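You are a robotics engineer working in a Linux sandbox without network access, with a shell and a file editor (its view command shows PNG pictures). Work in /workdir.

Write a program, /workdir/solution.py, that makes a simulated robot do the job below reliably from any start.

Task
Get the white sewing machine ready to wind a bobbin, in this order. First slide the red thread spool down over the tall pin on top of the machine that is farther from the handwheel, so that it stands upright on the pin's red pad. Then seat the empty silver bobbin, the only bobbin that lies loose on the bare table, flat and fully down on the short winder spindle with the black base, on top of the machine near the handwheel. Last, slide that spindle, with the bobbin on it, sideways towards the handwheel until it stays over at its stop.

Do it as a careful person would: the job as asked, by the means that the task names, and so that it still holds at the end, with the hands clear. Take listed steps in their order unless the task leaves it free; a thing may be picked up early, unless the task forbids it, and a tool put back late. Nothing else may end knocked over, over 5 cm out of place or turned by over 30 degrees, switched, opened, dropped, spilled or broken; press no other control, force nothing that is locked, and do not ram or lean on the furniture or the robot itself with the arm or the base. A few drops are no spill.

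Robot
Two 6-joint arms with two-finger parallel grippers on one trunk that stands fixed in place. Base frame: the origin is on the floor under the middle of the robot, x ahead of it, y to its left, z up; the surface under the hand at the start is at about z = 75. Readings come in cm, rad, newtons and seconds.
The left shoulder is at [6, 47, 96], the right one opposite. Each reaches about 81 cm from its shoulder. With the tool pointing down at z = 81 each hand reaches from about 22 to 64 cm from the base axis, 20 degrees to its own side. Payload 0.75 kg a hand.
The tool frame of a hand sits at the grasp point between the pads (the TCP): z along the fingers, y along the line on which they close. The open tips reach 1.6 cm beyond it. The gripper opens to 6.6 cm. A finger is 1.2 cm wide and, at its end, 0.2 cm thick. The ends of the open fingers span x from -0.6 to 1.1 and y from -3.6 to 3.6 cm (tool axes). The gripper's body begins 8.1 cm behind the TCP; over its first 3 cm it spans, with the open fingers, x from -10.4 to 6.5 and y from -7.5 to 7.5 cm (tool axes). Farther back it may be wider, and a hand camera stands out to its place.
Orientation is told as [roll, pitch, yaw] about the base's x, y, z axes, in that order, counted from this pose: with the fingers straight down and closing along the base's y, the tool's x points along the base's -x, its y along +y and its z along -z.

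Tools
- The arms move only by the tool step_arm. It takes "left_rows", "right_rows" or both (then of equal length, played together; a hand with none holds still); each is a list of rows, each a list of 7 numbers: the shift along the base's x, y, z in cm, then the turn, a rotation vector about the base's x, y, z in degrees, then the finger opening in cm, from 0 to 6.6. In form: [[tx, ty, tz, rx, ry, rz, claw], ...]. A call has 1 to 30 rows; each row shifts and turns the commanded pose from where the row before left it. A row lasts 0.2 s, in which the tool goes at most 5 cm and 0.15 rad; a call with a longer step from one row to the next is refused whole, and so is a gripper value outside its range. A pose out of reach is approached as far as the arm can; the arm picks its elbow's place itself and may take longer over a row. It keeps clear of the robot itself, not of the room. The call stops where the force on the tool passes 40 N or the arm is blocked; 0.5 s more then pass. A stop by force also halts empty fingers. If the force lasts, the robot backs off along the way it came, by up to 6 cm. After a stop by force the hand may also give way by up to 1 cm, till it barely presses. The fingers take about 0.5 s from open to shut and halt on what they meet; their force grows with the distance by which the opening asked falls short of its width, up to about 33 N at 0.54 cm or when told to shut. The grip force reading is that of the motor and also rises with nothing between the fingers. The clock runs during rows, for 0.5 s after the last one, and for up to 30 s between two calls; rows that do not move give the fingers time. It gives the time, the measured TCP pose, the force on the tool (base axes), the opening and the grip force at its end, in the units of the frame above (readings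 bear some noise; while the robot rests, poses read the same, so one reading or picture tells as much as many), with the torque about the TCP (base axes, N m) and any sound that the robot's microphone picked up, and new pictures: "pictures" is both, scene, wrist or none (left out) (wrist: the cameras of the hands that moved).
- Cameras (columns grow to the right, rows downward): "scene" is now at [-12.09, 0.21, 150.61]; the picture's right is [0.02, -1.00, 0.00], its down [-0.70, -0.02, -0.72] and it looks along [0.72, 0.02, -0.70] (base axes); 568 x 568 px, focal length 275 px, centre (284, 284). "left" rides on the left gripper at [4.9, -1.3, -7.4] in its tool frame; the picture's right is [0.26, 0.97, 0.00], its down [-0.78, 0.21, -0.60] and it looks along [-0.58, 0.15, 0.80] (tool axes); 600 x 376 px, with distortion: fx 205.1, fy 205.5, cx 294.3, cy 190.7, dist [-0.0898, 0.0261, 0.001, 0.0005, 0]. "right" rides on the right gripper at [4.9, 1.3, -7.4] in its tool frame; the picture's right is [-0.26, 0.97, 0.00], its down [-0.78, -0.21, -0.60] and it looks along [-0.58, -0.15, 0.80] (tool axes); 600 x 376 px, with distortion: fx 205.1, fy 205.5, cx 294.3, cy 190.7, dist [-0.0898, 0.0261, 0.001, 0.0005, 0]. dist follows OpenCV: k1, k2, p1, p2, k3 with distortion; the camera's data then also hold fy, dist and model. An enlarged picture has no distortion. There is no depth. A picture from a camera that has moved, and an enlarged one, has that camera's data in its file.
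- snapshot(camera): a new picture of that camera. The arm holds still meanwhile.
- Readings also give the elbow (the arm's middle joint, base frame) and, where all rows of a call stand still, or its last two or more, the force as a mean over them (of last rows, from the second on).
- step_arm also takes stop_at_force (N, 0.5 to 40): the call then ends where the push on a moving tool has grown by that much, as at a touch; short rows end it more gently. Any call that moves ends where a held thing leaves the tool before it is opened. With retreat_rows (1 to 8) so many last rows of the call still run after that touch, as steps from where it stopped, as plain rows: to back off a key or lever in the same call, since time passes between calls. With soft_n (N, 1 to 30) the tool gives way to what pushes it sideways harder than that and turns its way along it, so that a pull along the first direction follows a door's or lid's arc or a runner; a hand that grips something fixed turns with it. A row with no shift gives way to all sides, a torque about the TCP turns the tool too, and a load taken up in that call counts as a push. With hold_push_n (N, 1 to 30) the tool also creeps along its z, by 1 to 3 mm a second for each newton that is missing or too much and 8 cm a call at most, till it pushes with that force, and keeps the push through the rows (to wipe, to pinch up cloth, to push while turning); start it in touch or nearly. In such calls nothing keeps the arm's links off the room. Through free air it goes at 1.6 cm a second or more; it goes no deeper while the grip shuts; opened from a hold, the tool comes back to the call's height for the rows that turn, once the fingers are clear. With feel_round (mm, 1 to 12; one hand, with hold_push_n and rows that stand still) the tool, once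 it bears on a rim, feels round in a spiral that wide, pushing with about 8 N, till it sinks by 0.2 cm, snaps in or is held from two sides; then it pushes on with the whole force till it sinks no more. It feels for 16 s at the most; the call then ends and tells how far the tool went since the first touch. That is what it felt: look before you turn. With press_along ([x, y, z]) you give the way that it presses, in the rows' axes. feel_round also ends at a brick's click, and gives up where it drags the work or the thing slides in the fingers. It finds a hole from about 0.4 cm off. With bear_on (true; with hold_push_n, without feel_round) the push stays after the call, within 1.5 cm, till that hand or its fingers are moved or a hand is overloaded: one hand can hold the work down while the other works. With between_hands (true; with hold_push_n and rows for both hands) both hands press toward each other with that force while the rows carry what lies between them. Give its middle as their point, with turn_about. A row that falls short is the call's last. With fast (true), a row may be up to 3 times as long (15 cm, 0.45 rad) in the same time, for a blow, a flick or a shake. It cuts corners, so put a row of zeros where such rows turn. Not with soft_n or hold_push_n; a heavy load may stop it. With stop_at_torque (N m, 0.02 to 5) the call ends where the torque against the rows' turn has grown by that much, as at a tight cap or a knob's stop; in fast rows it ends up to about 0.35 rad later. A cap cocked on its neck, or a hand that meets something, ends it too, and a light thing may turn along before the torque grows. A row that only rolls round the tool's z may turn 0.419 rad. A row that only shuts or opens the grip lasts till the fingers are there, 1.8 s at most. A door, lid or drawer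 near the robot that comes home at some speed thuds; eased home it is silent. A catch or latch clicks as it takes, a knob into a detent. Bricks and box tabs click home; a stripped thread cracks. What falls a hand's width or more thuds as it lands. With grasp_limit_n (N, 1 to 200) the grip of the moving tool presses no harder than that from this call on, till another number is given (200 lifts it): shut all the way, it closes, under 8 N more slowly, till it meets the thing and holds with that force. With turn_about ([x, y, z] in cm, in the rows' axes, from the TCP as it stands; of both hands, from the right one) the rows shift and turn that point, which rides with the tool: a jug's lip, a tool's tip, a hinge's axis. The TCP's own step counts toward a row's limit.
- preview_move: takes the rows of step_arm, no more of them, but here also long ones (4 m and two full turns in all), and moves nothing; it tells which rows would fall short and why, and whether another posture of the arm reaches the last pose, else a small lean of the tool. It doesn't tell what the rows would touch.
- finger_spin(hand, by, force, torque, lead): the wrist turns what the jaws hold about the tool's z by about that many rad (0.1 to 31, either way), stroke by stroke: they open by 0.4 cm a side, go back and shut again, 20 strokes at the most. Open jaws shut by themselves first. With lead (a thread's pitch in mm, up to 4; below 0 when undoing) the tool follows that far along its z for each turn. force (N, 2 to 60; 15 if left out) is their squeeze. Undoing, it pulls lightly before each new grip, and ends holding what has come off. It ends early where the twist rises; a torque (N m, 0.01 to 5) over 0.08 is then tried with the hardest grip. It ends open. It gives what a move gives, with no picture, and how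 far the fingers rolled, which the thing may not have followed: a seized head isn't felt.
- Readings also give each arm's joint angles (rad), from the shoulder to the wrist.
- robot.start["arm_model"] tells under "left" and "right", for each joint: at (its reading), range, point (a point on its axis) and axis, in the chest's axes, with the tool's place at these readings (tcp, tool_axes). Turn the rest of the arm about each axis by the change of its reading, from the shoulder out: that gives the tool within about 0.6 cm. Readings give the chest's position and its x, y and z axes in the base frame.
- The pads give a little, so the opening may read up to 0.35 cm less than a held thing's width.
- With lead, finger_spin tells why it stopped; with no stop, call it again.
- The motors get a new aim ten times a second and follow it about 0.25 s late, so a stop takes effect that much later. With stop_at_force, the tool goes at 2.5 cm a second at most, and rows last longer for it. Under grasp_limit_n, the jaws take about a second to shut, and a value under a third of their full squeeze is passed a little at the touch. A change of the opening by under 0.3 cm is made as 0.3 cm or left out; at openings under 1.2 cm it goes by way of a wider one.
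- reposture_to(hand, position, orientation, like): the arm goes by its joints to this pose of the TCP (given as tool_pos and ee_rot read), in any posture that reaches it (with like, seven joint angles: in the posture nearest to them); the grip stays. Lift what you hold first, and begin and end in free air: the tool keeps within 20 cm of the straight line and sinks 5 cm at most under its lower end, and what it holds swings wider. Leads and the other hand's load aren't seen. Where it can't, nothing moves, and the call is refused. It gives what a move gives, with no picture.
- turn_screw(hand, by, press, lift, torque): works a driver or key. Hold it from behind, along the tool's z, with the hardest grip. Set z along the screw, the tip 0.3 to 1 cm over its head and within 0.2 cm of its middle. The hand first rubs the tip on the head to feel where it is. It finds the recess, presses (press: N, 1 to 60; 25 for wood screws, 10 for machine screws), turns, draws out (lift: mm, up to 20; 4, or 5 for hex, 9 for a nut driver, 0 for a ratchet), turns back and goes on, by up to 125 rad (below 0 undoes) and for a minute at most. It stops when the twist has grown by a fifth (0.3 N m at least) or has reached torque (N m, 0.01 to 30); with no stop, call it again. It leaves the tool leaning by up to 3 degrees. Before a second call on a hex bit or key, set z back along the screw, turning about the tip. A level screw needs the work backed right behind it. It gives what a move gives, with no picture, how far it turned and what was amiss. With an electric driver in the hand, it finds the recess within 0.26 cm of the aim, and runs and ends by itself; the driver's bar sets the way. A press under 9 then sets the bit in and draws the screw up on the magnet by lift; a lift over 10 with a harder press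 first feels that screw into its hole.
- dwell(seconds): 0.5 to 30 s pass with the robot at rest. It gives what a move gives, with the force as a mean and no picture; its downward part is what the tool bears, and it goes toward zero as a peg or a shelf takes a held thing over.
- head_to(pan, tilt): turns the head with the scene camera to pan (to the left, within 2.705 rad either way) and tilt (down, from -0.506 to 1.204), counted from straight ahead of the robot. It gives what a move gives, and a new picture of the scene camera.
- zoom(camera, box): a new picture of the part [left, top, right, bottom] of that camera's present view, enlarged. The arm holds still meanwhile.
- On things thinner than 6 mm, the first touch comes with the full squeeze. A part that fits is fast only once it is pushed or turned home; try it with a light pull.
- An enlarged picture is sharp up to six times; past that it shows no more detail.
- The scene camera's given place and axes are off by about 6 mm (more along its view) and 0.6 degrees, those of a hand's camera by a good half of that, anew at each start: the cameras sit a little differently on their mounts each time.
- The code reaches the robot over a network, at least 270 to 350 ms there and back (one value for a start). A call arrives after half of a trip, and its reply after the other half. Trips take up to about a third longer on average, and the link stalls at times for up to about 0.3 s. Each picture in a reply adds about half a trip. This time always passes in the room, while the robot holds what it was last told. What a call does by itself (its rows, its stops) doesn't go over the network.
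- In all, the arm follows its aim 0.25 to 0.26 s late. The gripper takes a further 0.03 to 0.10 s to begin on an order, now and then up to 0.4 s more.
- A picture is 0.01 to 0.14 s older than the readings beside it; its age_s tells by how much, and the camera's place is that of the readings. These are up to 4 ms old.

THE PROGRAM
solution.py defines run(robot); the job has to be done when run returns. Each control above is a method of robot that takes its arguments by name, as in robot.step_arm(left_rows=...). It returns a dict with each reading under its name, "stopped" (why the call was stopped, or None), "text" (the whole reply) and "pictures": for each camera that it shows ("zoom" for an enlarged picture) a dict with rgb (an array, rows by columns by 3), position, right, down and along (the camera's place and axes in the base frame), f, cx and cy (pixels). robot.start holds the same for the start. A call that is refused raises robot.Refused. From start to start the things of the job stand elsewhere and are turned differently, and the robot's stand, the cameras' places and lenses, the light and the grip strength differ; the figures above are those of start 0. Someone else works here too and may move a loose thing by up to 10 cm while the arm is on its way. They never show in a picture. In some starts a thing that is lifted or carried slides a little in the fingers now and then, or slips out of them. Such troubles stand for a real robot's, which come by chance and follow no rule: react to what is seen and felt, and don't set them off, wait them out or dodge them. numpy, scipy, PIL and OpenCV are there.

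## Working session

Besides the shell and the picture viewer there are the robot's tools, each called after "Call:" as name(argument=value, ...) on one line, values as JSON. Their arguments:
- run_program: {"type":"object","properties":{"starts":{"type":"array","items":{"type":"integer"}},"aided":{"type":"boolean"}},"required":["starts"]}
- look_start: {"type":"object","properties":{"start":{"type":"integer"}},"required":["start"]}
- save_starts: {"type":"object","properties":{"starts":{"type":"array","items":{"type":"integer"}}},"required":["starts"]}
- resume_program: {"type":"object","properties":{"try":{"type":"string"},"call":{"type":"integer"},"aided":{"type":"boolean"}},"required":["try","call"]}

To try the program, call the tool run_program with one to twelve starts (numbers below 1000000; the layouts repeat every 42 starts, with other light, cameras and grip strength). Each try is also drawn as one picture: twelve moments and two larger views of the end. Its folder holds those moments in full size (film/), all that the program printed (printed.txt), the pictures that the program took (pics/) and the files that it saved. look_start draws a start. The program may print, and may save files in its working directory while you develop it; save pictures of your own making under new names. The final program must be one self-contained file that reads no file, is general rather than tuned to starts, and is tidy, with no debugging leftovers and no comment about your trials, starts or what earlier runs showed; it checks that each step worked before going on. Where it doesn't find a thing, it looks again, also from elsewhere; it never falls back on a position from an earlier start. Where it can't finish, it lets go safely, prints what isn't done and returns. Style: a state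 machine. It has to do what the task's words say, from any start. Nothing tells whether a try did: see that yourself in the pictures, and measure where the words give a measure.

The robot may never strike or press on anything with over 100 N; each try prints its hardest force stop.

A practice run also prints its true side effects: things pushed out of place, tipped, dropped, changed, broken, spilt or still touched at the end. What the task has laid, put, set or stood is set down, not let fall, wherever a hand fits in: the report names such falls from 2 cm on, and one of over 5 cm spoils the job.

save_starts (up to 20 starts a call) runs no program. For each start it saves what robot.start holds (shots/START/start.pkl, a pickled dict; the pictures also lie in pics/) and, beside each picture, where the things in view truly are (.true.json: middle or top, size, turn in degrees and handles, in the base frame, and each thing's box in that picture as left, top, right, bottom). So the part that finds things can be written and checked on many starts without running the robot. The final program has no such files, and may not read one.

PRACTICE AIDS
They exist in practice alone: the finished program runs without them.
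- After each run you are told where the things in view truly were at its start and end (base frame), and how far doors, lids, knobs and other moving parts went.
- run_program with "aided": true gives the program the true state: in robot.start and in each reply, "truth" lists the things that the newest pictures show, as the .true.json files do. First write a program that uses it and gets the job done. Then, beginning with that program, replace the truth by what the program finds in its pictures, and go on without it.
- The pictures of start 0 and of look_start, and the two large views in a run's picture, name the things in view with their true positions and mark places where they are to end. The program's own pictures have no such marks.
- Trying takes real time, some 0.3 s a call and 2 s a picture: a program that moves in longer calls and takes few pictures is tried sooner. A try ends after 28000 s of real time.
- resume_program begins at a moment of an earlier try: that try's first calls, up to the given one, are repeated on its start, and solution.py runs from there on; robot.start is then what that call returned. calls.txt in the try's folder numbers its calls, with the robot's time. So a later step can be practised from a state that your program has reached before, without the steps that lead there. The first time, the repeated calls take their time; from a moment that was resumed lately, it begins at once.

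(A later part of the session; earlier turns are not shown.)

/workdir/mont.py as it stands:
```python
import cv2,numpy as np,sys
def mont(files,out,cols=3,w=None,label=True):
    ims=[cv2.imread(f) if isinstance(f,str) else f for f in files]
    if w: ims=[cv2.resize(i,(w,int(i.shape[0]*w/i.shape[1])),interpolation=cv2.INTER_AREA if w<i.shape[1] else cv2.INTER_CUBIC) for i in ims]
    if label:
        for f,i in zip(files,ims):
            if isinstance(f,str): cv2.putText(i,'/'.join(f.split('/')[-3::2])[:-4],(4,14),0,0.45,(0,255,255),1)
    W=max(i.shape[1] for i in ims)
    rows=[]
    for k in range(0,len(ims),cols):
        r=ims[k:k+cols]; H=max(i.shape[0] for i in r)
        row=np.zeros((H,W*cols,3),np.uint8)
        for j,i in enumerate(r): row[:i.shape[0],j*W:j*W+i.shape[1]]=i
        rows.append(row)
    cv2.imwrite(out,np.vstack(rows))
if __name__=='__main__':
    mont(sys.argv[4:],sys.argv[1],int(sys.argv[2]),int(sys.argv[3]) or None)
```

View /workdir/view/a.png

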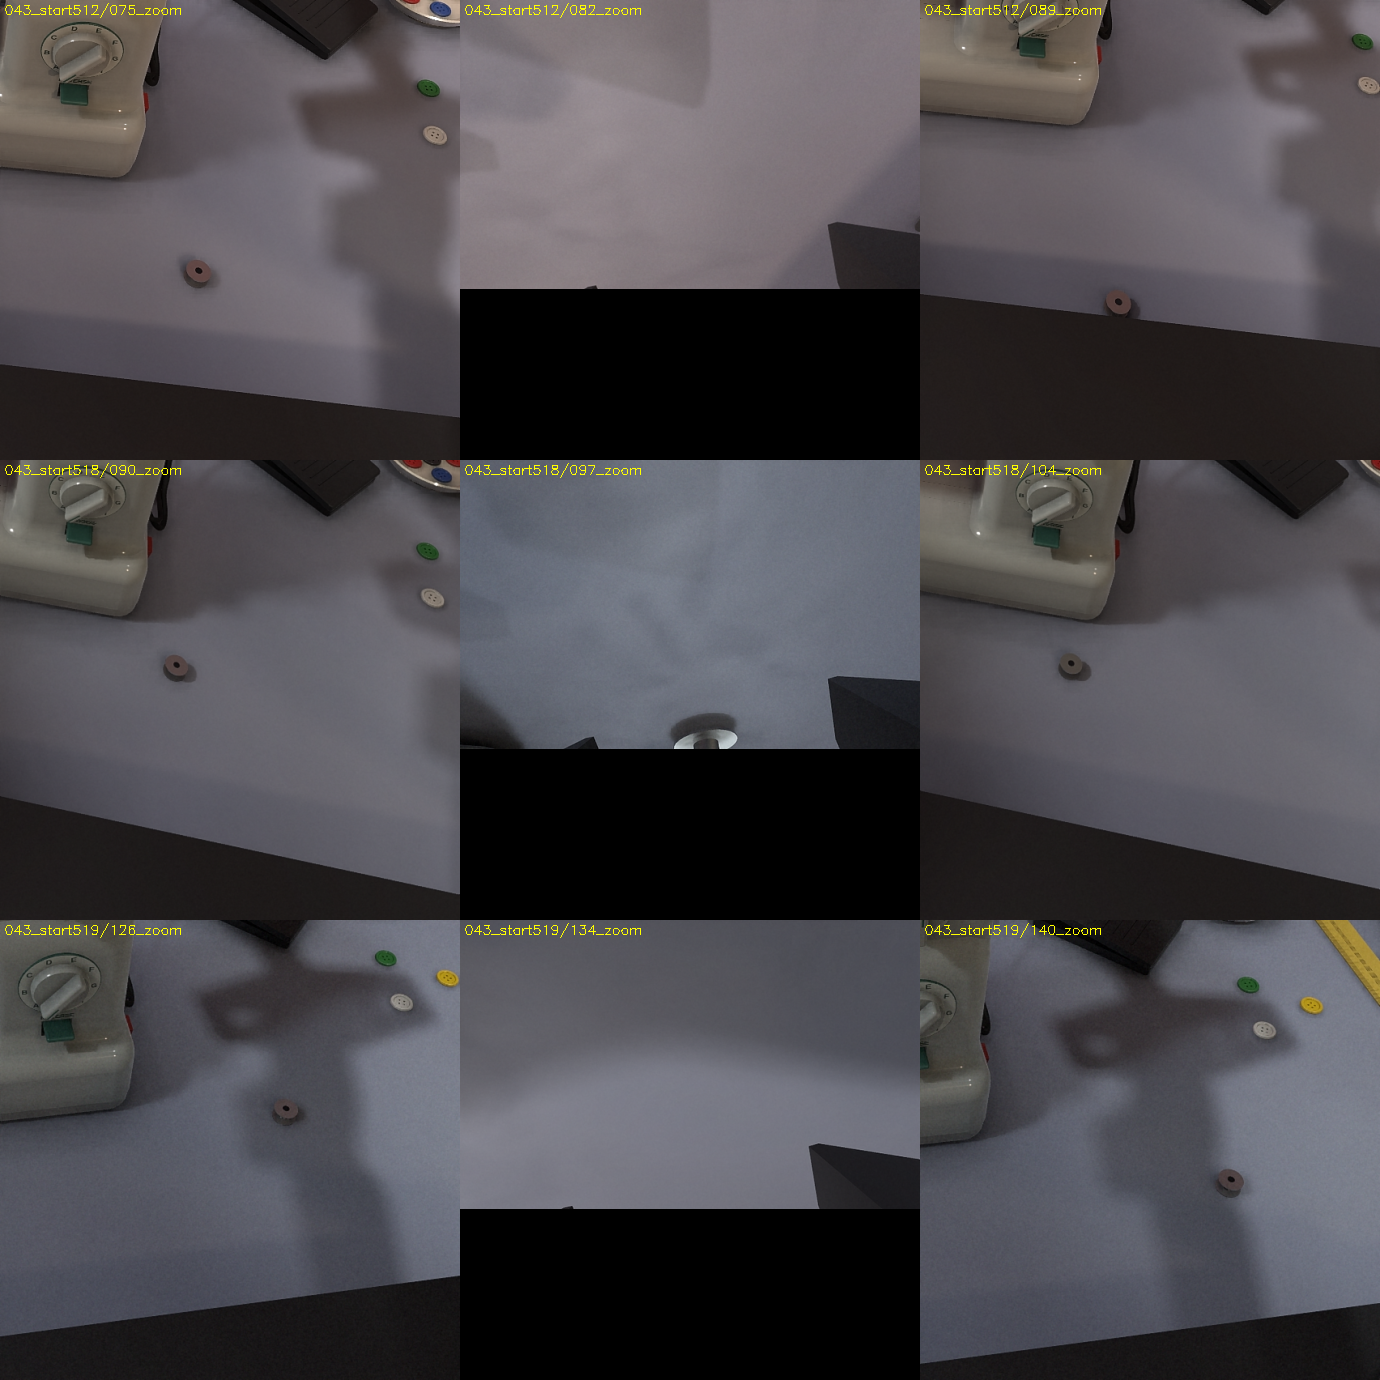

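Call:
run_program(starts=[522,523,524,525,526,527,528,529,530,531,548,549])

```text
start 522: the program ran to its end; ended at 292 s after 154 calls; force stops 0; side effects: none; picture: runs/044_start522/film.png
truly, at the start (base frame, cm): thread spool middle [25.9, 21.3, 77.4], turned 33.0 degrees; left spool pin top [50.1, -1.8, 104.6], turned -90.0 degrees; empty bobbin middle [37.2, -27.8, 75.6], turned -135.0 degrees; winder bobbin seat top [48.3, -10.4, 104.9], turned -90.0 degrees; tension dial middle [45.3, 16.4, 99.0], turned to 60.0 degrees (shut 0.0, open 160.0); handwheel middle [48.3, -17.1, 99.0], turned to -0.0 degrees (shut 0.0, open 360.0); take-up lever middle [44.6, 13.9, 98.6], slid to -0.0 (shut -5.0, open 3.0); tailors chalk middle [33.3, -55.0, 75.3], turned -90.0 degrees; thread spool middle [41.0, 36.0, 77.4], turned -90.0 degrees; stubby screwdriver middle [33.0, 60.0, 76.6], turned -90.0 degrees; lint brush middle [25.0, 60.1, 75.3], turned -90.0 degrees; length dial middle [42.9, -9.3, 99.3], turned to 110.0 degrees (shut 0.0, open 220.0); button middle [49.0, -45.5, 75.2], turned -30.0 degrees
truly, at the end (base frame, cm): thread spool middle [50.0, -1.9, 107.0], turned 133.0 degrees; left spool pin top [50.1, -1.8, 104.6], turned -90.0 degrees; empty bobbin middle [48.3, -11.2, 105.5], turned 152.0 degrees; winder bobbin seat top [48.3, -11.2, 104.9], turned -90.0 degrees; bobbin winder middle [48.3, -11.2, 104.6], slid to 0.8 (shut 0.0, open 0.8); tension dial middle [45.3, 16.4, 99.0], turned to 60.0 degrees (shut 0.0, open 160.0); tailors chalk middle [33.3, -55.0, 75.3], turned -90.0 degrees; handwheel middle [48.3, -17.1, 99.0], turned to -0.7 degrees (shut 0.0, open 360.0); stubby screwdriver middle [33.0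, 60.0, 76.6], turned -90.0 degrees
truly, parts that move: tension dial turns from 0 (shut) to 160 (open) degrees: 60 at the start, 60 to 60 on the way, 60 at the end; handwheel turns from 0 (shut) to 360 (open) degrees: -0 at the start, -0.7 to -0 on the way, -0.7 at the end; take-up lever slides from -50 (shut) to 30 (open) mm: -0 at the start, -0.1 to -0 on the way, -0.1 at the end; length dial turns from 0 (shut) to 220 (open) degrees: 110 at the start, 110 to 110 on the way, 110 at the end; bobbin winder slides from 0 (shut) to 8 (open) mm: 0 at the start, 0 to 8 on the way, 8 at the end; feed dogs slides from -4 (shut) to 4 (open) mm: -0 at the start, -0 to -0 on the way, -0 at the end; presser bar slides from -2 (shut) to 11 (open) mm: 6.4 at the start, 6.4 to 6.4 on the way, 6.4 at the end; carrying handle turns from 0 (shut) to 90 (open) degrees: -0 at the start, -0 to -0 on the way, -0 at the end
The machine is ready to wind a bobbin.

start 523: the program ran to its end; ended at 300 s after 170 calls; force stops 0; side effects: none; picture: runs/044_start523/film.png
truly, at the start (base frame, cm): thread spool middle [36.6, 37.3, 77.4], turned 143.0 degrees; left spool pin top [50.1, 3.2, 104.6], turned -90.0 degrees; empty bobbin middle [33.4, -20.3, 75.6], turned -148.0 degrees; winder bobbin seat top [48.3, -5.4, 104.9], turned -90.0 degrees; tension dial middle [45.3, 21.4, 99.0], turned to 60.0 degrees (shut 0.0, open 160.0); take-up lever middle [44.6, 18.9, 98.6], slid to -0.0 (shut -5.0, open 3.0); thread spool middle [41.0, 41.0, 77.4], turned -90.0 degrees; tailors chalk middle [33.3, -50.0, 75.3], turned -90.0 degrees; handwheel middle [48.3, -12.1, 99.0], turned to -0.0 degrees (shut 0.0, open 360.0); stubby screwdriver middle [33.0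, 65.0, 76.6], turned -90.0 degrees; carrying handle middle [44.6, 7.5, 105.0], turned to -0.0 degrees (shut 0.0, open 90.0); lint brush middle [25.0, 65.1, 75.3], turned -90.0 degrees
truly, at the end (base frame, cm): thread spool middle [50.1, 3.3, 107.0], turned 40.0 degrees; left spool pin top [50.1, 3.2, 104.6], turned -90.0 degrees; empty bobbin middle [48.3, -6.2, 105.5], turned 132.0 degrees; winder bobbin seat top [48.3, -6.2, 104.9], turned -90.0 degrees; bobbin winder middle [48.3, -6.2, 104.6], slid to 0.8 (shut 0.0, open 0.8); tension dial middle [45.3, 21.4, 99.0], turned to 60.0 degrees (shut 0.0, open 160.0); take-up lever middle [44.6, 18.9, 98.6], slid to -0.01 (shut -5.0, open 3.0); tailors chalk middle [33.3, -50.0, 75.3], turned -90.0 degrees
truly, parts that move: tension dial turns from 0 (shut) to 160 (open) degrees: 60 at the start, 60 to 60 on the way, 60 at the end; take-up lever slides from -50 (shut) to 30 (open) mm: -0 at the start, -0.1 to -0 on the way, -0.1 at the end; handwheel turns from 0 (shut) to 360 (open) degrees: -0 at the start, -0.7 to -0 on the way, -0.7 at the end; carrying handle turns from 0 (shut) to 90 (open) degrees: -0 at the start, -0 to -0 on the way, -0 at the end; bobbin winder slides from 0 (shut) to 8 (open) mm: 0 at the start, 0 to 8 on the way, 8 at the end; feed dogs slides from -4 (shut) to 4 (open) mm: -0 at the start, -0 to -0 on the way, -0 at the end; pattern dial turns from 0 (shut) to 280 (open) degrees: 0 at the start, 0 to 0 on the way, 0 at the end; reverse lever slides from 0 (shut) to 11 (open) mm: -0 at the start, -0 to -0 on the way, -0 at the end
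carry: the red spool has shifted in the hand
The machine is ready to wind a bobbin.

start 524: the program ran to its end; ended at 318 s after 165 calls; force stops 0; side effects: none; picture: runs/044_start524/film.png
truly, at the start (base frame, cm): thread spool middle [31.9, 38.9, 77.4], turned -44.0 degrees; left spool pin top [45.1, 8.2, 104.6], turned -90.0 degrees; empty bobbin middle [30.2, -18.6, 75.6], turned 16.0 degrees; winder bobbin seat top [43.3, -0.4, 104.9], turned -90.0 degrees; tension dial middle [40.3, 26.4, 99.0], turned to 60.0 degrees (shut 0.0, open 160.0); take-up lever middle [39.6, 23.9, 98.6], slid to -0.0 (shut -5.0, open 3.0); carrying handle middle [39.6, 12.5, 105.0], turned to -0.0 degrees (shut 0.0, open 90.0); thread spool middle [36.0, 46.0, 77.4], turned -90.0 degrees; tailors chalk middle [28.3, -45.0, 75.3], turned -90.0 degrees; hemmer foot middle [41.5, 23.9, 83.3], turned -98.0 degrees; extension table middle [42.0, 24.5, 79.9], turned -90.0 degrees; button middle [46.5, -41.5, 75.2], turned -60.0 degrees; button middle [44.0, -35.5, 75.2], turned -30.0 degrees
truly, at the end (base frame, cm): thread spool middle [45.1, 8.1, 107.0], turned -122.0 degrees; left spool pin top [45.1, 8.2, 104.6], turned -90.0 degrees; empty bobbin middle [43.3, -1.2, 105.5], turned -82.0 degrees; winder bobbin seat top [43.3, -1.2, 104.9], turned -90.0 degrees; bobbin winder middle [43.3, -1.2, 104.6], slid to 0.8 (shut 0.0, open 0.8); tension dial middle [40.3, 26.4, 99.0], turned to 60.0 degrees (shut 0.0, open 160.0); take-up lever middle [39.6, 23.9, 98.6], slid to -0.01 (shut -5.0, open 3.0); carrying handle middle [39.6, 12.5, 105.0], turned to -0.0 degrees (shut 0.0, open 90.0); thread spool middle [36.0, 46.0, 77.4], turned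 -90.0 degrees
truly, parts that move: tension dial turns from 0 (shut) to 160 (open) degrees: 60 at the start, 60 to 60 on the way, 60 at the end; take-up lever slides from -50 (shut) to 30 (open) mm: -0 at the start, -0.1 to -0 on the way, -0.1 at the end; carrying handle turns from 0 (shut) to 90 (open) degrees: -0 at the start, -0 to -0 on the way, -0 at the end; bobbin winder slides from 0 (shut) to 8 (open) mm: 0 at the start, 0 to 8 on the way, 8 at the end; needle bar slides from -17 (shut) to 17 (open) mm: 6.3 at the start, 6.3 to 6.3 on the way, 6.3 at the end; presser bar slides from -2 (shut) to 11 (open) mm: 6.4 at the start, 6.4 to 6.4 on the way, 6.4 at the end; feed dogs slides from -4 (shut) to 4 (open) mm: -0 at the start, -0 to -0 on the way, -0 at the end; pattern dial turns from 0 (shut) to 280 (open) degrees: 0 at the start, 0 to 0 on the way, 0 at the end
grasp: the bobbin isn't where it was
The machine is ready to wind a bobbin.

start 525: the program ran to its end; ended at 277 s after 148 calls; force stops 0; side effects: none; picture: runs/044_start525/film.png
truly, at the start (base frame, cm): thread spool middle [48.4, -14.8, 77.4], turned 158.0 degrees; left spool pin top [44.8, -54.4, 104.6], turned -135.0 degrees; empty bobbin middle [22.3, -68.7, 75.6], turned 105.0 degrees; winder bobbin seat top [37.4, -59.2, 104.9], turned -135.0 degrees; bobbin winder middle [37.4, -59.2, 104.6], slid to 0.0 (shut 0.0, open 0.8); carrying handle middle [43.9, -47.4, 105.0], turned to -0.0 degrees (shut 0.0, open 90.0); length dial middle [34.4, -54.6, 99.3], turned to 110.0 degrees (shut 0.0, open 220.0); winder spindle middle [37.4, -59.2, 105.3], turned to -0.0 degrees (shut 0.0, open 360.0); tension dial middle [54.2, -38.1, 99.0], turned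 to 60.0 degrees (shut 0.0, open 160.0); pattern dial middle [33.5, -53.7, 90.0], turned to 0.0 degrees (shut 0.0, open 280.0); handwheel middle [32.7, -63.9, 99.0], turned to -0.0 degrees (shut 0.0, open 360.0); sewing machine middle [46.0, -48.8, 92.4], turned -135.0 degrees
truly, at the end (base frame, cm): thread spool middle [44.8, -54.3, 107.0], turned 124.0 degrees; left spool pin top [44.8, -54.4, 104.6], turned -135.0 degrees; empty bobbin middle [36.9, -59.8, 105.5], turned 96.0 degrees; winder bobbin seat top [36.8, -59.8, 104.9], turned -135.0 degrees; bobbin winder middle [36.8, -59.8, 104.6], slid to 0.8 (shut 0.0, open 0.8); winder spindle middle [36.8, -59.8, 105.3], turned to -15.5 degrees (shut 0.0, open 360.0); length dial middle [34.4, -54.6, 99.3], turned to 110.0 degrees (shut 0.0, open 220.0); carrying handle middle [43.9, -47.4, 105.0], turned to -0.0 degrees (shut 0.0, open 90.0); handwheel middle [32.7, -63.9, 99.0], turned to -0.6 degrees (shut 0.0, open 360.0); pattern dial middle [33.5, -53.7, 90.0], turned to 0.0 degrees (shut 0.0, open 280.0); sewing machine middle [46.0, -48.8, 92.4], turned -135.0 degrees; reverse lever middle [33.7, -53.9, 85.2], slid to -0.0 (shut 0.0, open 1.1); tension dial middle [54.2, -38.1, 99.0], turned to 60.0 degrees (shut 0.0, open 160.0)
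truly, parts that move: bobbin winder slides from 0 (shut) to 8 (open) mm: 0 at the start, 0 to 8 on the way, 8 at the end; carrying handle turns from 0 (shut) to 90 (open) degrees: -0 at the start, -0 to -0 on the way, -0 at the end; length dial turns from 0 (shut) to 220 (open) degrees: 110 at the start, 110 to 110 on the way, 110 at the end; winder spindle turns from 0 (shut) to 360 (open) degrees: -0 at the start, -16.9 to -0 on the way, -15.5 at the end; tension dial turns from 0 (shut) to 160 (open) degrees: 60 at the start, 60 to 60 on the way, 60 at the end; pattern dial turns from 0 (shut) to 280 (open) degrees: 0 at the start, 0 to 0 on the way, 0 at the end; handwheel turns from 0 (shut) to 360 (open) degrees: -0 at the start, -0.6 to -0 on the way, -0.6 at the end; reverse lever slides from 0 (shut) to 11 (open) mm: -0 at the start, -0 to -0 on the way, -0 at the end
The machine is ready to wind a bobbin.

start 526: the program ran to its end; ended at 271 s after 150 calls; force stops 0; side effects: none; picture: runs/044_start526/film.png
truly, at the start (base frame, cm): thread spool middle [30.6, 27.9, 77.4], turned 55.0 degrees; left spool pin top [45.1, -1.8, 104.6], turned -90.0 degrees; empty bobbin middle [33.6, -23.2, 75.6], turned 18.0 degrees; winder bobbin seat top [43.3, -10.4, 104.9], turned -90.0 degrees; tension dial middle [40.3, 16.4, 99.0], turned to 60.0 degrees (shut 0.0, open 160.0); handwheel middle [43.3, -17.1, 99.0], turned to -0.0 degrees (shut 0.0, open 360.0); thread spool middle [36.0, 36.0, 77.4], turned -90.0 degrees; tailors chalk middle [28.3, -55.0, 75.3], turned -90.0 degrees; length dial middle [37.9, -9.3, 99.3], turned to 110.0 degrees (shut 0.0, open 220.0); stubby screwdriver middle [28.0, 60.0, 76.6], turned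 -90.0 degrees; button middle [44.0, -45.5, 75.2], turned -30.0 degrees; lint brush middle [20.0, 60.1, 75.3], turned -90.0 degrees; button middle [46.5, -51.5, 75.2], turned -60.0 degrees
truly, at the end (base frame, cm): thread spool middle [45.1, -1.8, 107.0], turned -48.0 degrees; left spool pin top [45.1, -1.8, 104.6], turned -90.0 degrees; empty bobbin middle [43.3, -11.2, 105.5], turned -18.0 degrees; winder bobbin seat top [43.3, -11.2, 104.9], turned -90.0 degrees; bobbin winder middle [43.3, -11.2, 104.6], slid to 0.8 (shut 0.0, open 0.8); handwheel middle [43.3, -17.1, 99.0], turned to -0.5 degrees (shut 0.0, open 360.0); tension dial middle [40.3, 16.4, 99.0], turned to 60.0 degrees (shut 0.0, open 160.0); winder spindle middle [43.3, -11.2, 105.3], turned to 10.6 degrees (shut 0.0, open 360.0); tailors chalk middle [28.3, -55.0, 75.3], turned -90.0 degrees; stubby screwdriver middle [28.0, 60.0, 76.6], turned -90.0 degrees
truly, parts that move: tension dial turns from 0 (shut) to 160 (open) degrees: 60 at the start, 60 to 60 on the way, 60 at the end; handwheel turns from 0 (shut) to 360 (open) degrees: -0 at the start, -0.5 to -0 on the way, -0.5 at the end; length dial turns from 0 (shut) to 220 (open) degrees: 110 at the start, 110 to 110 on the way, 110 at the end; bobbin winder slides from 0 (shut) to 8 (open) mm: 0 at the start, 0 to 8 on the way, 8 at the end; needle bar slides from -17 (shut) to 17 (open) mm: 6.3 at the start, 6.3 to 6.3 on the way, 6.3 at the end; presser bar slides from -2 (shut) to 11 (open) mm: 6.4 at the start, 6.4 to 6.4 on the way, 6.4 at the end; feed dogs slides from -4 (shut) to 4 (open) mm: -0 at the start, -0 to -0 on the way, -0 at the end; carrying handle turns from 0 (shut) to 90 (open) degrees: -0 at the start, -0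 to -0 on the way, -0 at the end
The machine is ready to wind a bobbin.

start 527: the program ran to its end; ended at 282 s after 148 calls; force stops 0; side effects: none; picture: runs/044_start527/film.png
truly, at the start (base frame, cm): thread spool middle [26.8, 27.7, 77.4], turned -139.0 degrees; left spool pin top [45.1, -1.8, 104.6], turned -90.0 degrees; empty bobbin middle [33.8, -22.6, 75.6], turned -58.0 degrees; winder bobbin seat top [43.3, -10.4, 104.9], turned -90.0 degrees; tension dial middle [40.3, 16.4, 99.0], turned to 60.0 degrees (shut 0.0, open 160.0); handwheel middle [43.3, -17.1, 99.0], turned to -0.0 degrees (shut 0.0, open 360.0); thread spool middle [36.0, 36.0, 77.4], turned -90.0 degrees; tailors chalk middle [28.3, -55.0, 75.3], turned -90.0 degrees; stubby screwdriver middle [28.0, 60.0, 76.6], turned -90.0 degrees; length dial middle [37.9, -9.3, 99.3], turned to 110.0 degrees (shut 0.0, open 220.0); button middle [44.0, -45.5, 75.2], turned -30.0 degrees; lint brush middle [20.0, 60.1, 75.3], turned -90.0 degrees; button middle [46.5, -51.5, 75.2], turned -60.0 degrees
truly, at the end (base frame, cm): thread spool middle [45.1, -1.9, 107.0], turned -80.0 degrees; left spool pin top [45.1, -1.8, 104.6], turned -90.0 degrees; empty bobbin middle [43.3, -11.2, 105.5], turned -91.0 degrees; winder bobbin seat top [43.3, -11.2, 104.9], turned -90.0 degrees; bobbin winder middle [43.3, -11.2, 104.6], slid to 0.8 (shut 0.0, open 0.8); handwheel middle [43.3, -17.0, 99.0], turned to -0.5 degrees (shut 0.0, open 360.0); tension dial middle [40.3, 16.4, 99.0], turned to 60.0 degrees (shut 0.0, open 160.0); tailors chalk middle [28.3, -55.0, 75.3], turned -90.0 degrees
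truly, parts that move: tension dial turns from 0 (shut) to 160 (open) degrees: 60 at the start, 60 to 60 on the way, 60 at the end; handwheel turns from 0 (shut) to 360 (open) degrees: -0 at the start, -0.5 to -0 on the way, -0.5 at the end; length dial turns from 0 (shut) to 220 (open) degrees: 110 at the start, 110 to 110 on the way, 110 at the end; bobbin winder slides from 0 (shut) to 8 (open) mm: 0 at the start, 0 to 8 on the way, 8 at the end; needle bar slides from -17 (shut) to 17 (open) mm: 6.3 at the start, 6.3 to 6.3 on the way, 6.3 at the end; presser bar slides from -2 (shut) to 11 (open) mm: 6.4 at the start, 6.4 to 6.4 on the way, 6.4 at the end; feed dogs slides from -4 (shut) to 4 (open) mm: -0 at the start, -0 to -0 on the way, -0 at the end; carrying handle turns from 0 (shut) to 90 (open) degrees: -0 at the start, -0 to -0 on the way, -0 at the end
The machine is ready to wind a bobbin.

start 528: the program ran to its end; ended at 274 s after 144 calls; force stops 0; side effects: none; picture: runs/044_start528/film.png
truly, at the start (base frame, cm): thread spool middle [42.8, 20.8, 77.4], turned -132.0 degrees; left spool pin top [60.1, 3.2, 104.6], turned -90.0 degrees; empty bobbin middle [40.5, -18.1, 75.6], turned -156.0 degrees; winder bobbin seat top [58.3, -5.4, 104.9], turned -90.0 degrees; tailors chalk middle [43.3, -50.0, 75.3], turned -90.0 degrees; thread spool middle [51.0, 41.0, 77.4], turned -90.0 degrees; lint brush middle [35.0, 65.1, 75.3], turned -90.0 degrees
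truly, at the end (base frame, cm): thread spool middle [60.0, 3.2, 107.0], turned 144.0 degrees; left spool pin top [60.1, 3.2, 104.6], turned -90.0 degrees; empty bobbin middle [58.3, -6.2, 105.5], turned 129.0 degrees; winder bobbin seat top [58.3, -6.2, 104.9], turned -90.0 degrees; bobbin winder middle [58.3, -6.2, 104.6], slid to 0.8 (shut 0.0, open 0.8)
truly, parts that move: bobbin winder slides from 0 (shut) to 8 (open) mm: 0 at the start, 0 to 8 on the way, 8 at the end; needle bar carrier slides from -3 (shut) to 3 (open) mm: 0 at the start, 0 to 0 on the way, 0 at the end; needle bar slides from -17 (shut) to 17 (open) mm: 6.3 at the start, 6.3 to 6.3 on the way, 6.3 at the end; feed dogs slides from -4 (shut) to 4 (open) mm: -0 at the start, -0 to -0 on the way, -0 at the end; needle threader lever slides from 0 (shut) to 22 (open) mm: -0 at the start, -0 to -0 on the way, -0 at the end; presser bar slides from -2 (shut) to 11 (open) mm: 6.4 at the start, 6.4 to 6.4 on the way, 6.4 at the end; reverse lever slides from 0 (shut) to 11 (open) mm: -0 at the start, -0 to -0 on the way, -0 at the end; pattern dial turns from 0 (shut) to 280 (open) degrees: 0 at the start, 0 to 0 on the way, 0 at the end
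The machine is ready to wind a bobbin.

start 529: the program ran to its end; ended at 321 s after 162 calls; force stops 0; side effects: none; picture: runs/044_start529/film.png
truly, at the start (base frame, cm): thread spool middle [21.4, 15.1, 77.4], turned 93.0 degrees; left spool pin top [45.1, -6.8, 104.6], turned -90.0 degrees; empty bobbin middle [36.3, -30.2, 75.6], turned -24.0 degrees; winder bobbin seat top [43.3, -15.4, 104.9], turned -90.0 degrees; handwheel middle [43.3, -22.1, 99.0], turned to -0.0 degrees (shut 0.0, open 360.0); length dial middle [37.9, -14.3, 99.3], turned to 110.0 degrees (shut 0.0, open 220.0); stubby screwdriver middle [28.0, 55.0, 76.6], turned -90.0 degrees; tension dial middle [40.3, 11.4, 99.0], turned to 60.0 degrees (shut 0.0, open 160.0); thread spool middle [36.0, 31.0, 77.4], turned -90.0 degrees; pattern dial middle [36.7, -14.3, 90.0], turned to 0.0 degrees (shut 0.0, open 280.0); lint brush middle [20.0, 55.1, 75.3], turned -90.0 degrees; tailors chalk middle [28.3, -60.0, 75.3], turned -90.0 degrees; button middle [44.0, -50.5, 75.2], turned -30.0 degrees; button middle [46.5, -56.5, 75.2], turned -60.0 degrees
truly, at the end (base frame, cm): thread spool middle [45.1, -6.7, 107.0], turned 162.0 degrees; left spool pin top [45.1, -6.8, 104.6], turned -90.0 degrees; empty bobbin middle [43.3, -16.2, 105.5], turned -73.0 degrees; winder bobbin seat top [43.3, -16.2, 104.9], turned -90.0 degrees; bobbin winder middle [43.3, -16.2, 104.6], slid to 0.8 (shut 0.0, open 0.8); handwheel middle [43.3, -22.1, 99.0], turned to -0.7 degrees (shut 0.0, open 360.0); winder spindle middle [43.3, -16.2, 105.3], turned to -7.8 degrees (shut 0.0, open 360.0); length dial middle [37.9, -14.3, 99.3], turned to 110.0 degrees (shut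 0.0, open 220.0); stubby screwdriver middle [28.0, 55.0, 76.6], turned -90.0 degrees
truly, parts that move: handwheel turns from 0 (shut) to 360 (open) degrees: -0 at the start, -0.7 to -0 on the way, -0.7 at the end; length dial turns from 0 (shut) to 220 (open) degrees: 110 at the start, 110 to 110 on the way, 110 at the end; tension dial turns from 0 (shut) to 160 (open) degrees: 60 at the start, 60 to 60 on the way, 60 at the end; pattern dial turns from 0 (shut) to 280 (open) degrees: 0 at the start, 0 to 0 on the way, 0 at the end; bobbin winder slides from 0 (shut) to 8 (open) mm: 0 at the start, 0 to 8 on the way, 8 at the end; winder spindle turns from 0 (shut) to 360 (open) degrees: -0 at the start, -7.8 to 5.9 on the way, -7.8 at the end; needle bar slides from -17 (shut) to 17 (open) mm: 6.3 at the start, 6.1 to 6.3 on the way, 6.1 at the end; presser bar slides from -2 (shut) to 11 (open) mm: 6.4 at the start, 6.4 to 6.4 on the way, 6.4 at the end
approach: the red spool is out of reach
The machine is ready to wind a bobbin.

start 530: the program ran to its end; ended at 277 s after 150 calls; force stops 0; side effects: none; picture: runs/044_start530/film.png
truly, at the start (base frame, cm): thread spool middle [26.9, 27.5, 77.4], turned 82.0 degrees; left spool pin top [50.1, -6.8, 104.6], turned -90.0 degrees; empty bobbin middle [40.0, -31.1, 75.6], turned 5.0 degrees; winder bobbin seat top [48.3, -15.4, 104.9], turned -90.0 degrees; handwheel middle [48.3, -22.1, 99.0], turned to -0.0 degrees (shut 0.0, open 360.0); length dial middle [42.9, -14.3, 99.3], turned to 110.0 degrees (shut 0.0, open 220.0); stubby screwdriver middle [33.0, 55.0, 76.6], turned -90.0 degrees; lint brush middle [25.0, 55.1, 75.3], turned -90.0 degrees; tension dial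 middle [45.3, 11.4, 99.0], turned to 60.0 degrees (shut 0.0, open 160.0); tailors chalk middle [33.3, -60.0, 75.3], turned -90.0 degrees; thread spool middle [41.0, 31.0, 77.4], turned -90.0 degrees; pattern dial middle [41.7, -14.3, 90.0], turned to 0.0 degrees (shut 0.0, open 280.0); button middle [49.0, -50.5, 75.2], turned -30.0 degrees
truly, at the end (base frame, cm): thread spool middle [50.0, -6.8, 107.0], turned -58.0 degrees; left spool pin top [50.1, -6.8, 104.6], turned -90.0 degrees; empty bobbin middle [48.3, -16.2, 105.5], turned -94.0 degrees; winder bobbin seat top [48.3, -16.2, 104.9], turned -90.0 degrees; bobbin winder middle [48.3, -16.2, 104.6], slid to 0.8 (shut 0.0, open 0.8); handwheel middle [48.3, -22.0, 99.0], turned to -0.6 degrees (shut 0.0, open 360.0); winder spindle middle [48.3, -16.2, 105.3], turned to 4.9 degrees (shut 0.0, open 360.0); stubby screwdriver middle [33.0, 55.0, 76.6], turned -90.0 degrees; length dial middle [42.9, -14.3, 99.3], turned to 110.0 degrees (shut 0.0, open 220.0)
truly, parts that move: handwheel turns from 0 (shut) to 360 (open) degrees: -0 at the start, -0.6 to -0 on the way, -0.6 at the end; length dial turns from 0 (shut) to 220 (open) degrees: 110 at the start, 110 to 110 on the way, 110 at the end; tension dial turns from 0 (shut) to 160 (open) degrees: 60 at the start, 60 to 60 on the way, 60 at the end; pattern dial turns from 0 (shut) to 280 (open) degrees: 0 at the start, 0 to 0 on the way, 0 at the end; bobbin winder slides from 0 (shut) to 8 (open) mm: 0 at the start, 0 to 8 on the way, 8 at the end; winder spindle turns from 0 (shut) to 360 (open) degrees: -0 at the start, -0 to 5.2 on the way, 4.9 at the end; feed dogs slides from -4 (shut) to 4 (open) mm: -0 at the start, -0 to -0 on the way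, -0 at the end; presser bar slides from -2 (shut) to 11 (open) mm: 6.4 at the start, 6.4 to 6.4 on the way, 6.4 at the end
carry: the bobbin has shifted in the hand
The machine is ready to wind a bobbin.

start 531: the program ran to its end; ended at 221 s after 116 calls; force stops 0; side effects: none; picture: runs/044_start531/film.png
truly, at the start (base frame, cm): thread spool middle [36.5, 21.1, 77.4], turned 92.0 degrees; left spool pin top [50.1, -6.8, 104.6], turned -90.0 degrees; empty bobbin middle [32.9, -25.5, 75.6], turned 168.0 degrees; winder bobbin seat top [48.3, -15.4, 104.9], turned -90.0 degrees; handwheel middle [48.3, -22.1, 99.0], turned to -0.0 degrees (shut 0.0, open 360.0); length dial middle [42.9, -14.3, 99.3], turned to 110.0 degrees (shut 0.0, open 220.0); stubby screwdriver middle [33.0, 55.0, 76.6], turned -90.0 degrees; lint brush middle [25.0, 55.1, 75.3], turned -90.0 degrees; tailors chalk middle [33.3, -60.0, 75.3], turned -90.0 degrees; thread spool middle [41.0, 31.0, 77.4], turned -90.0 degrees; pattern dial middle [41.7, -14.3, 90.0], turned to 0.0 degrees (shut 0.0, open 280.0); button middle [49.0, -50.5, 75.2], turned -30.0 degrees
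truly, at the end (base frame, cm): thread spool middle [50.1, -6.8, 107.0], turned 2.0 degrees; left spool pin top [50.1, -6.8, 104.6], turned -90.0 degrees; empty bobbin middle [48.3, -16.2, 105.5], turned 126.0 degrees; winder bobbin seat top [48.3, -16.2, 104.9], turned -90.0 degrees; bobbin winder middle [48.3, -16.2, 104.6], slid to 0.8 (shut 0.0, open 0.8); handwheel middle [48.3, -22.0, 99.0], turned to -0.4 degrees (shut 0.0, open 360.0); winder spindle middle [48.3, -16.2, 105.3], turned to 10.2 degrees (shut 0.0, open 360.0); stubby screwdriver middle [33.0, 55.0, 76.6], turned -90.0 degrees; length dial middle [42.9, -14.3, 99.3], turned to 110.0 degrees (shut 0.0, open 220.0); lint brush middle [25.0, 55.1, 75.3], turned -90.0 degrees
truly, parts that move: handwheel turns from 0 (shut) to 360 (open) degrees: -0 at the start, -0.4 to -0 on the way, -0.4 at the end; length dial turns from 0 (shut) to 220 (open) degrees: 110 at the start, 110 to 110 on the way, 110 at the end; pattern dial turns from 0 (shut) to 280 (open) degrees: 0 at the start, 0 to 0 on the way, 0 at the end; bobbin winder slides from 0 (shut) to 8 (open) mm: 0 at the start, 0 to 8 on the way, 8 at the end; winder spindle turns from 0 (shut) to 360 (open) degrees: -0 at the start, -0.5 to 10.2 on the way, 10.2 at the end; needle bar slides from -17 (shut) to 17 (open) mm: 6.3 at the start, 6.3 to 6.3 on the way, 6.3 at the end; feed dogs slides from -4 (shut) to 4 (open) mm: -0 at the start, -0 to -0 on the way, -0 at the end; presser bar slides from -2 (shut) to 11 (open) mm: 6.4 at the start, 6.4 to 6.4 on the way, 6.4 at the end
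The machine is ready to wind a bobbin.

start 548: the program ran to its end; ended at 321 s after 168 calls; force stops 0; side effects: none; picture: runs/044_start548/film.png
truly, at the start (base frame, cm): thread spool middle [33.9, 42.1, 77.4], turned -85.0 degrees; left spool pin top [45.1, 8.2, 104.6], turned -90.0 degrees; empty bobbin middle [32.2, -15.2, 75.6], turned -66.0 degrees; winder bobbin seat top [43.3, -0.4, 104.9], turned -90.0 degrees; tension dial middle [40.3, 26.4, 99.0], turned to 60.0 degrees (shut 0.0, open 160.0); take-up lever middle [39.6, 23.9, 98.6], slid to -0.0 (shut -5.0, open 3.0); carrying handle middle [39.6, 12.5, 105.0], turned to -0.0 degrees (shut 0.0, open 90.0); thread spool middle [36.0, 46.0, 77.4], turned -90.0 degrees; tailors chalk middle [28.3, -45.0, 75.3], turned -90.0 degrees; hemmer foot middle [41.5, 23.9, 83.3], turned -98.0 degrees; extension table middle [42.0, 24.5, 79.9], turned -90.0 degrees; button middle [46.5, -41.5, 75.2], turned -60.0 degrees; button middle [44.0, -35.5, 75.2], turned -30.0 degrees
truly, at the end (base frame, cm): thread spool middle [45.1, 8.2, 107.0], turned -143.0 degrees; left spool pin top [45.1, 8.2, 104.6], turned -90.0 degrees; empty bobbin middle [43.3, -1.2, 105.5], turned -145.0 degrees; winder bobbin seat top [43.3, -1.2, 104.9], turned -90.0 degrees; bobbin winder middle [43.3, -1.2, 104.6], slid to 0.8 (shut 0.0, open 0.8); tension dial middle [40.3, 26.4, 99.0], turned to 60.0 degrees (shut 0.0, open 160.0); take-up lever middle [39.6, 23.9, 98.6], slid to -0.01 (shut -5.0, open 3.0); carrying handle middle [39.6, 12.5, 105.0], turned to -0.0 degrees (shut 0.0, open 90.0); thread spool middle [36.0, 46.0, 77.4], turned -90.0 degrees; tailors chalk middle [28.3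, -45.0, 75.3], turned -90.0 degrees
truly, parts that move: tension dial turns from 0 (shut) to 160 (open) degrees: 60 at the start, 60 to 60 on the way, 60 at the end; take-up lever slides from -50 (shut) to 30 (open) mm: -0 at the start, -0.1 to -0 on the way, -0.1 at the end; carrying handle turns from 0 (shut) to 90 (open) degrees: -0 at the start, -0 to -0 on the way, -0 at the end; bobbin winder slides from 0 (shut) to 8 (open) mm: 0 at the start, 0 to 8 on the way, 8 at the end; needle bar slides from -17 (shut) to 17 (open) mm: 6.3 at the start, 6.3 to 6.3 on the way, 6.3 at the end; length dial turns from 0 (shut) to 220 (open) degrees: 110 at the start, 110 to 110 on the way, 110 at the end; handwheel turns from 0 (shut) to 360 (open) degrees: -0 at the start, -0.5 to -0 on the way, -0.5 at the end; pattern dial turns from 0 (shut) to 280 (open) degrees: 0 at the start, 0 to 0 on the way, 0 at the end
carry: the red spool has shifted in the hand
grasp: the bobbin isn't where it was
The machine is ready to wind a bobbin.

start 549: the program ran to its end; ended at 381 s after 192 calls; force stops 0; side effects: none; picture: runs/044_start549/film.png
truly, at the start (base frame, cm): thread spool middle [36.2, 31.3, 77.4], turned -125.0 degrees; left spool pin top [45.1, -1.8, 104.6], turned -90.0 degrees; empty bobbin middle [38.6, -26.0, 75.6], turned -45.0 degrees; winder bobbin seat top [43.3, -10.4, 104.9], turned -90.0 degrees; tension dial middle [40.3, 16.4, 99.0], turned to 60.0 degrees (shut 0.0, open 160.0); handwheel middle [43.3, -17.1, 99.0], turned to -0.0 degrees (shut 0.0, open 360.0); thread spool middle [36.0, 36.0, 77.4], turned -90.0 degrees; tailors chalk middle [28.3, -55.0, 75.3], turned -90.0 degrees; stubby screwdriver middle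 [28.0, 60.0, 76.6], turned -90.0 degrees; length dial middle [37.9, -9.3, 99.3], turned to 110.0 degrees (shut 0.0, open 220.0); button middle [44.0, -45.5, 75.2], turned -30.0 degrees; lint brush middle [20.0, 60.1, 75.3], turned -90.0 degrees; button middle [46.5, -51.5, 75.2], turned -60.0 degrees
truly, at the end (base frame, cm): thread spool middle [45.0, -1.7, 107.0], turned -89.0 degrees; left spool pin top [45.1, -1.8, 104.6], turned -90.0 degrees; empty bobbin middle [43.3, -11.2, 105.5], turned -86.0 degrees; winder bobbin seat top [43.3, -11.2, 104.9], turned -90.0 degrees; bobbin winder middle [43.3, -11.2, 104.6], slid to 0.8 (shut 0.0, open 0.8); tension dial middle [40.3, 16.4, 99.0], turned to 60.0 degrees (shut 0.0, open 160.0); handwheel middle [43.3, -17.1, 99.0], turned to -0.6 degrees (shut 0.0, open 360.0); tailors chalk middle [28.3, -55.0, 75.3], turned -90.0 degrees; stubby screwdriver middle [28.0, 60.0, 76.6], turned -90.0 degrees
truly, parts that move: tension dial turns from 0 (shut) to 160 (open) degrees: 60 at the start, 60 to 60 on the way, 60 at the end; handwheel turns from 0 (shut) to 360 (open) degrees: -0 at the start, -0.6 to -0 on the way, -0.6 at the end; length dial turns from 0 (shut) to 220 (open) degrees: 110 at the start, 110 to 110 on the way, 110 at the end; bobbin winder slides from 0 (shut) to 8 (open) mm: 0 at the start, 0 to 8 on the way, 8 at the end; take-up lever slides from -50 (shut) to 30 (open) mm: -0 at the start, -0.1 to -0 on the way, -0.1 at the end; feed dogs slides from -4 (shut) to 4 (open) mm: -0 at the start, -0 to -0 on the way, -0 at the end; carrying handle turns from 0 (shut) to 90 (open) degrees: -0 at the start, -0 to -0 on the way, -0 at the end; reverse lever slides from 0 (shut) to 11 (open)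 mm: -0 at the start, -0 to -0 on the way, -0 at the end
grasp: the bobbin isn't where it was
The machine is ready to wind a bobbin.
```

```bash
cd /workdir && cmp solution.py exp/final_d.py && echo same; cat runs/044_start531/printed.txt; sed -n 70,120p runs/044_start531/calls.txt | cut -c1-200; ls runs/044_start531/pics | grep png | tail -22 | tr '\n' ' '; cat src/99_debug.py
```

```text
same
The machine is ready to wind a bobbin.
70 142.5 s step_arm
71 142.9 s zoom
72 145.6 s step_arm
73 146.0 s zoom
74 149.6 s step_arm
75 149.9 s zoom
76 157.7 s step_arm
77 158.0 s zoom
78 158.8 s zoom
79 161.9 s step_arm
80 162.2 s zoom
81 165.3 s step_arm
82 165.7 s zoom
83 167.8 s step_arm
84 168.2 s zoom
85 170.2 s step_arm
86 170.6 s zoom
87 172.6 s step_arm
88 173.0 s zoom
89 175.0 s step_arm
90 175.3 s zoom
91 177.4 s step_arm
92 177.8 s zoom
93 179.9 s step_arm
94 180.2 s zoom
95 182.3 s step_arm
96 182.7 s zoom
97 184.7 s step_arm
98 185.1 s zoom
99 187.1 s step_arm
100 187.5 s zoom
101 189.6 s step_arm
102 190.0 s zoom
103 192.0 s step_arm
104 192.4 s zoom
105 196.7 s step_arm
106 197.1 s zoom
107 199.5 s step_arm
108 201.5 s step_arm
109 203.6 s step_arm
110 205.8 s step_arm
111 207.4 s step_arm
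112 210.2 s step_arm
113 212.7 s step_arm
114 215.7 s step_arm
115 220.6 s step_arm
116 221.1 s zoom
081_zoom.png 086_zoom.png 089_zoom.png 091_zoom.png 093_zoom.png 096_zoom.png 097_zoom.png 099_zoom.png 101_zoom.png 104_zoom.png 106_zoom.png 108_zoom.png 110_zoom.png 113_zoom.png 115_zoom.png 117_zoom.png 119_zoom.png 122_zoom.png 124_zoom.png 126_zoom.png 128_zoom.png 140_zoom.png 

# ---- dev only
import pickle, traceback
np.set_printoptions(precision=2, suppress=True, linewidth=200)
_LOG, _FITS = [], []
class _Spy:
    def __init__(s, robot): s.robot, s.start, s.Refused, s.calls, s.last = robot, robot.start, robot.Refused, 0, robot.start
    def __getattr__(s, name):
        def call(**kw):
            try: r = getattr(s.robot, name)(**kw); s.calls += 1
            except s.Refused as e:
                print('   ! refused', name, e); _LOG.append(('refused ' + name, kw, {})); raise
            if 'left_tool_pos' in r: s.last = r
            known = ('left_', 'right_', 'chest', 'head pan', 'time_s', 'text', 'pictures', 'stopped', 'truth', 'left joints allow', 'right joints allow', 'stops so far')
            extra = {k: v for k, v in r.items() if not k.startswith(known)}
            if extra and name not in ('preview_move', 'zoom', 'snapshot'): print('   !', s.calls, name, str(extra)[:200])
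            _LOG.append((name, kw, {k: v for k, v in r.items() if k != 'pictures'}))
            return r
        return call
_init = View.__init__
def _view_init(s, picture, pose, blockers=()):
    _init(s, picture, pose, blockers); s.n = len(_FITS)
    _FITS.append(dict(call=len(_LOG), picture=picture, pose=pose, blockers=[(b.normals, b.offsets) for b in blockers], fits=[]))
View.__init__ = _view_init
_refine = View.refine
def _view_refine(s, shape, pose, prior, *a, **k):
    fit = _refine(s, shape, pose, prior, *a, **k)
    _FITS[s.n]['fits'].append(dict(guess=pose, pose=fit.pose, quality=fit.quality, support=fit.support, pixels=s.trace(shape, fit.pose)[1].astype(np.float32), prior=(prior.pivot, prior.stiffness)))
    return fit
View.refine = _view_refine
def _truth(job, names=None):
    r = job.head.robot.snapshot(camera='scene'); th = r.get('truth') or job.head.robot.start.get('truth') or []
    pin = [t for t in job.head.robot.start.get('truth', []) if t['name'] == 'left spool pin']
    if not pin: return None
    M = frame(pin[0]['top'], rot(Z * (pin[0]['yaw'] + 90) * DEG))
    for t in th:
        if t['name'] == {'red spool': 'thread spool', 'bobbin': 'empty bobbin'}[job.item.name]:
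            return (carry(inverse(M), t['centre']) - job.item.seat - job.item.half * Z).round(1), t['tilt']
_EVENTS = []
def _wrap(name):
    f = getattr(Job, name)
    def g(s, *a, **k):
        _EVENTS.append((len(_LOG), len(_FITS), name, s.item and s.item.name))
        return f(s, *a, **k)
    g.__name__ = name
    setattr(Job, name, g)
for _n in 'survey inspect find approach grasp carry thread lower release slide set_down recover'.split():
    if hasattr(Job, _n): _wrap(_n)
_FEET = []
_foot = Job.foot
def foot(s):
    f = _foot(s); a = s.arm
    u = level(heading(s.hand[:3, 2])); A = np.array([u, np.cross(Z, u), Z]); ax = (a.pose @ s.hold)[:3, 2]
    _FEET.append((len(_LOG), _EVENTS[-1][2], s.item.name, A @ f, (A @ ax)[:2] * np.sign(ax[2]) / DEG, A @ (a.reading - a.aim)[:3, 3], A @ a.force, a.slack() * 1e3, s.hold))
    return f
Job.foot = foot
_run = run
def run(robot):
    try: _run(_Spy(robot))
    except SystemExit: pass
    except BaseException: print(traceback.format_exc()[-700:])
    finally: print(' '.join(f'{e[2][:4]}{e[0]}' for e in _EVENTS)[-420:]); pickle.dump(dict(log=_LOG, views=_FITS, events=_EVENTS, feet=_FEET), open('log.pkl', 'wb'))
```

View /workdir/runs/044_start531/film.png

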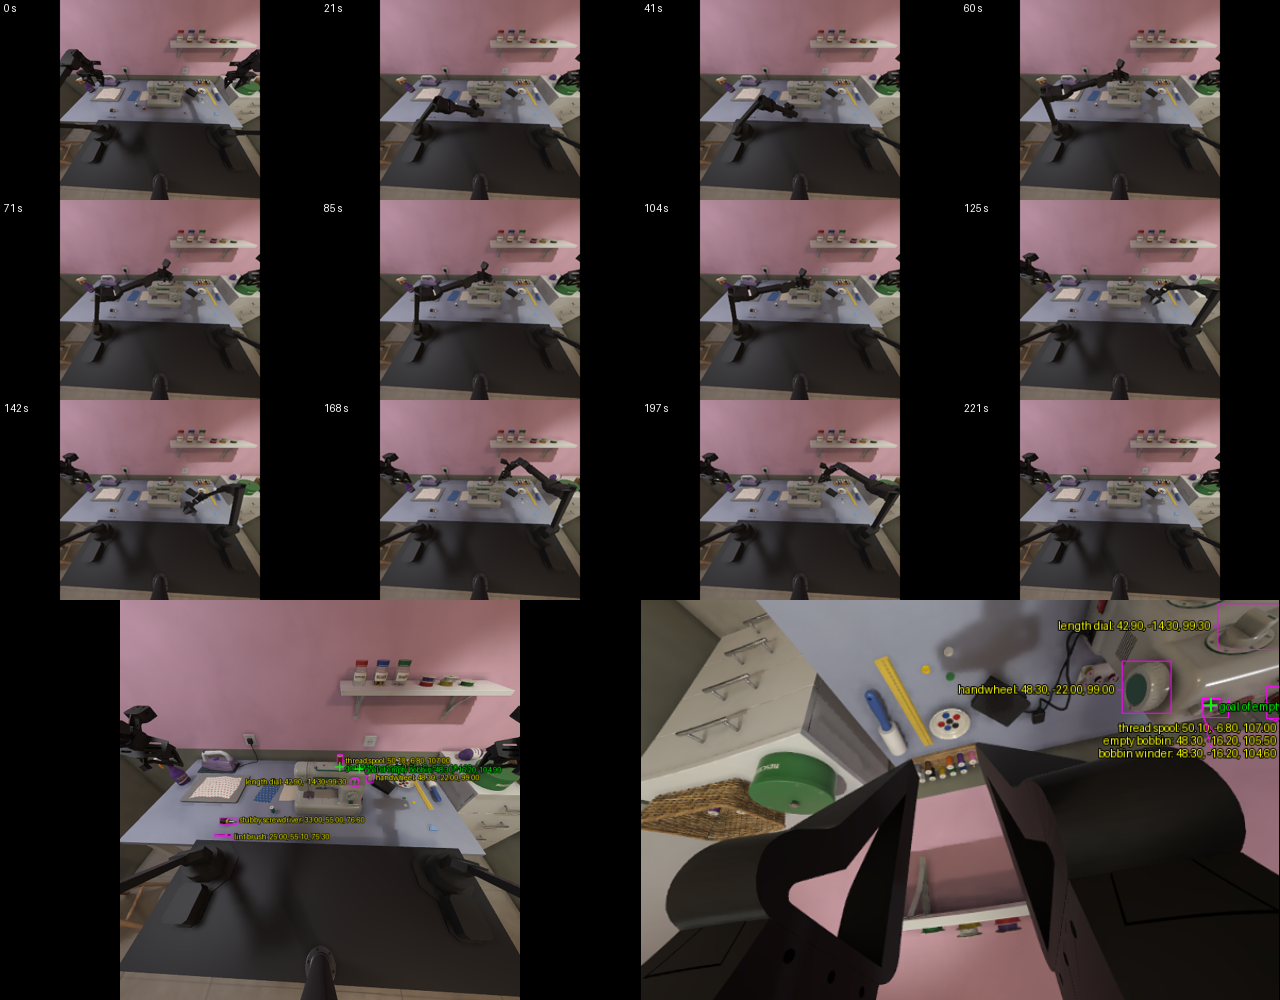

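```bash
cd /workdir; cat > exp/probe.py <<'E'
def run(robot):
    s = robot.start
    print({k: s[k] for k in s if k in ('time_s', 'right_tool_pos', 'right_ee_rot', 'right_force', 'right_mean force', 'right_finger_gap', 'heard', 'right_joint angles')})
    for cam in ('right', 'scene'):
        r = robot.snapshot(camera=cam)
        for t in r.get('truth', []):
            if 'bobbin' in t['name']:
                print(cam, {k: v for k, v in t.items() if k not in ('box', 'size')})
E
cp exp/probe.py solution.py; r=runs/044_start531/pics; python3 mont.py view/a.png 3 460 $r/113_zoom.png $r/117_zoom.png $r/122_zoom.png $r/124_zoom.png $r/126_zoom.png $r/128_zoom.png
```

```text
(no output)
```

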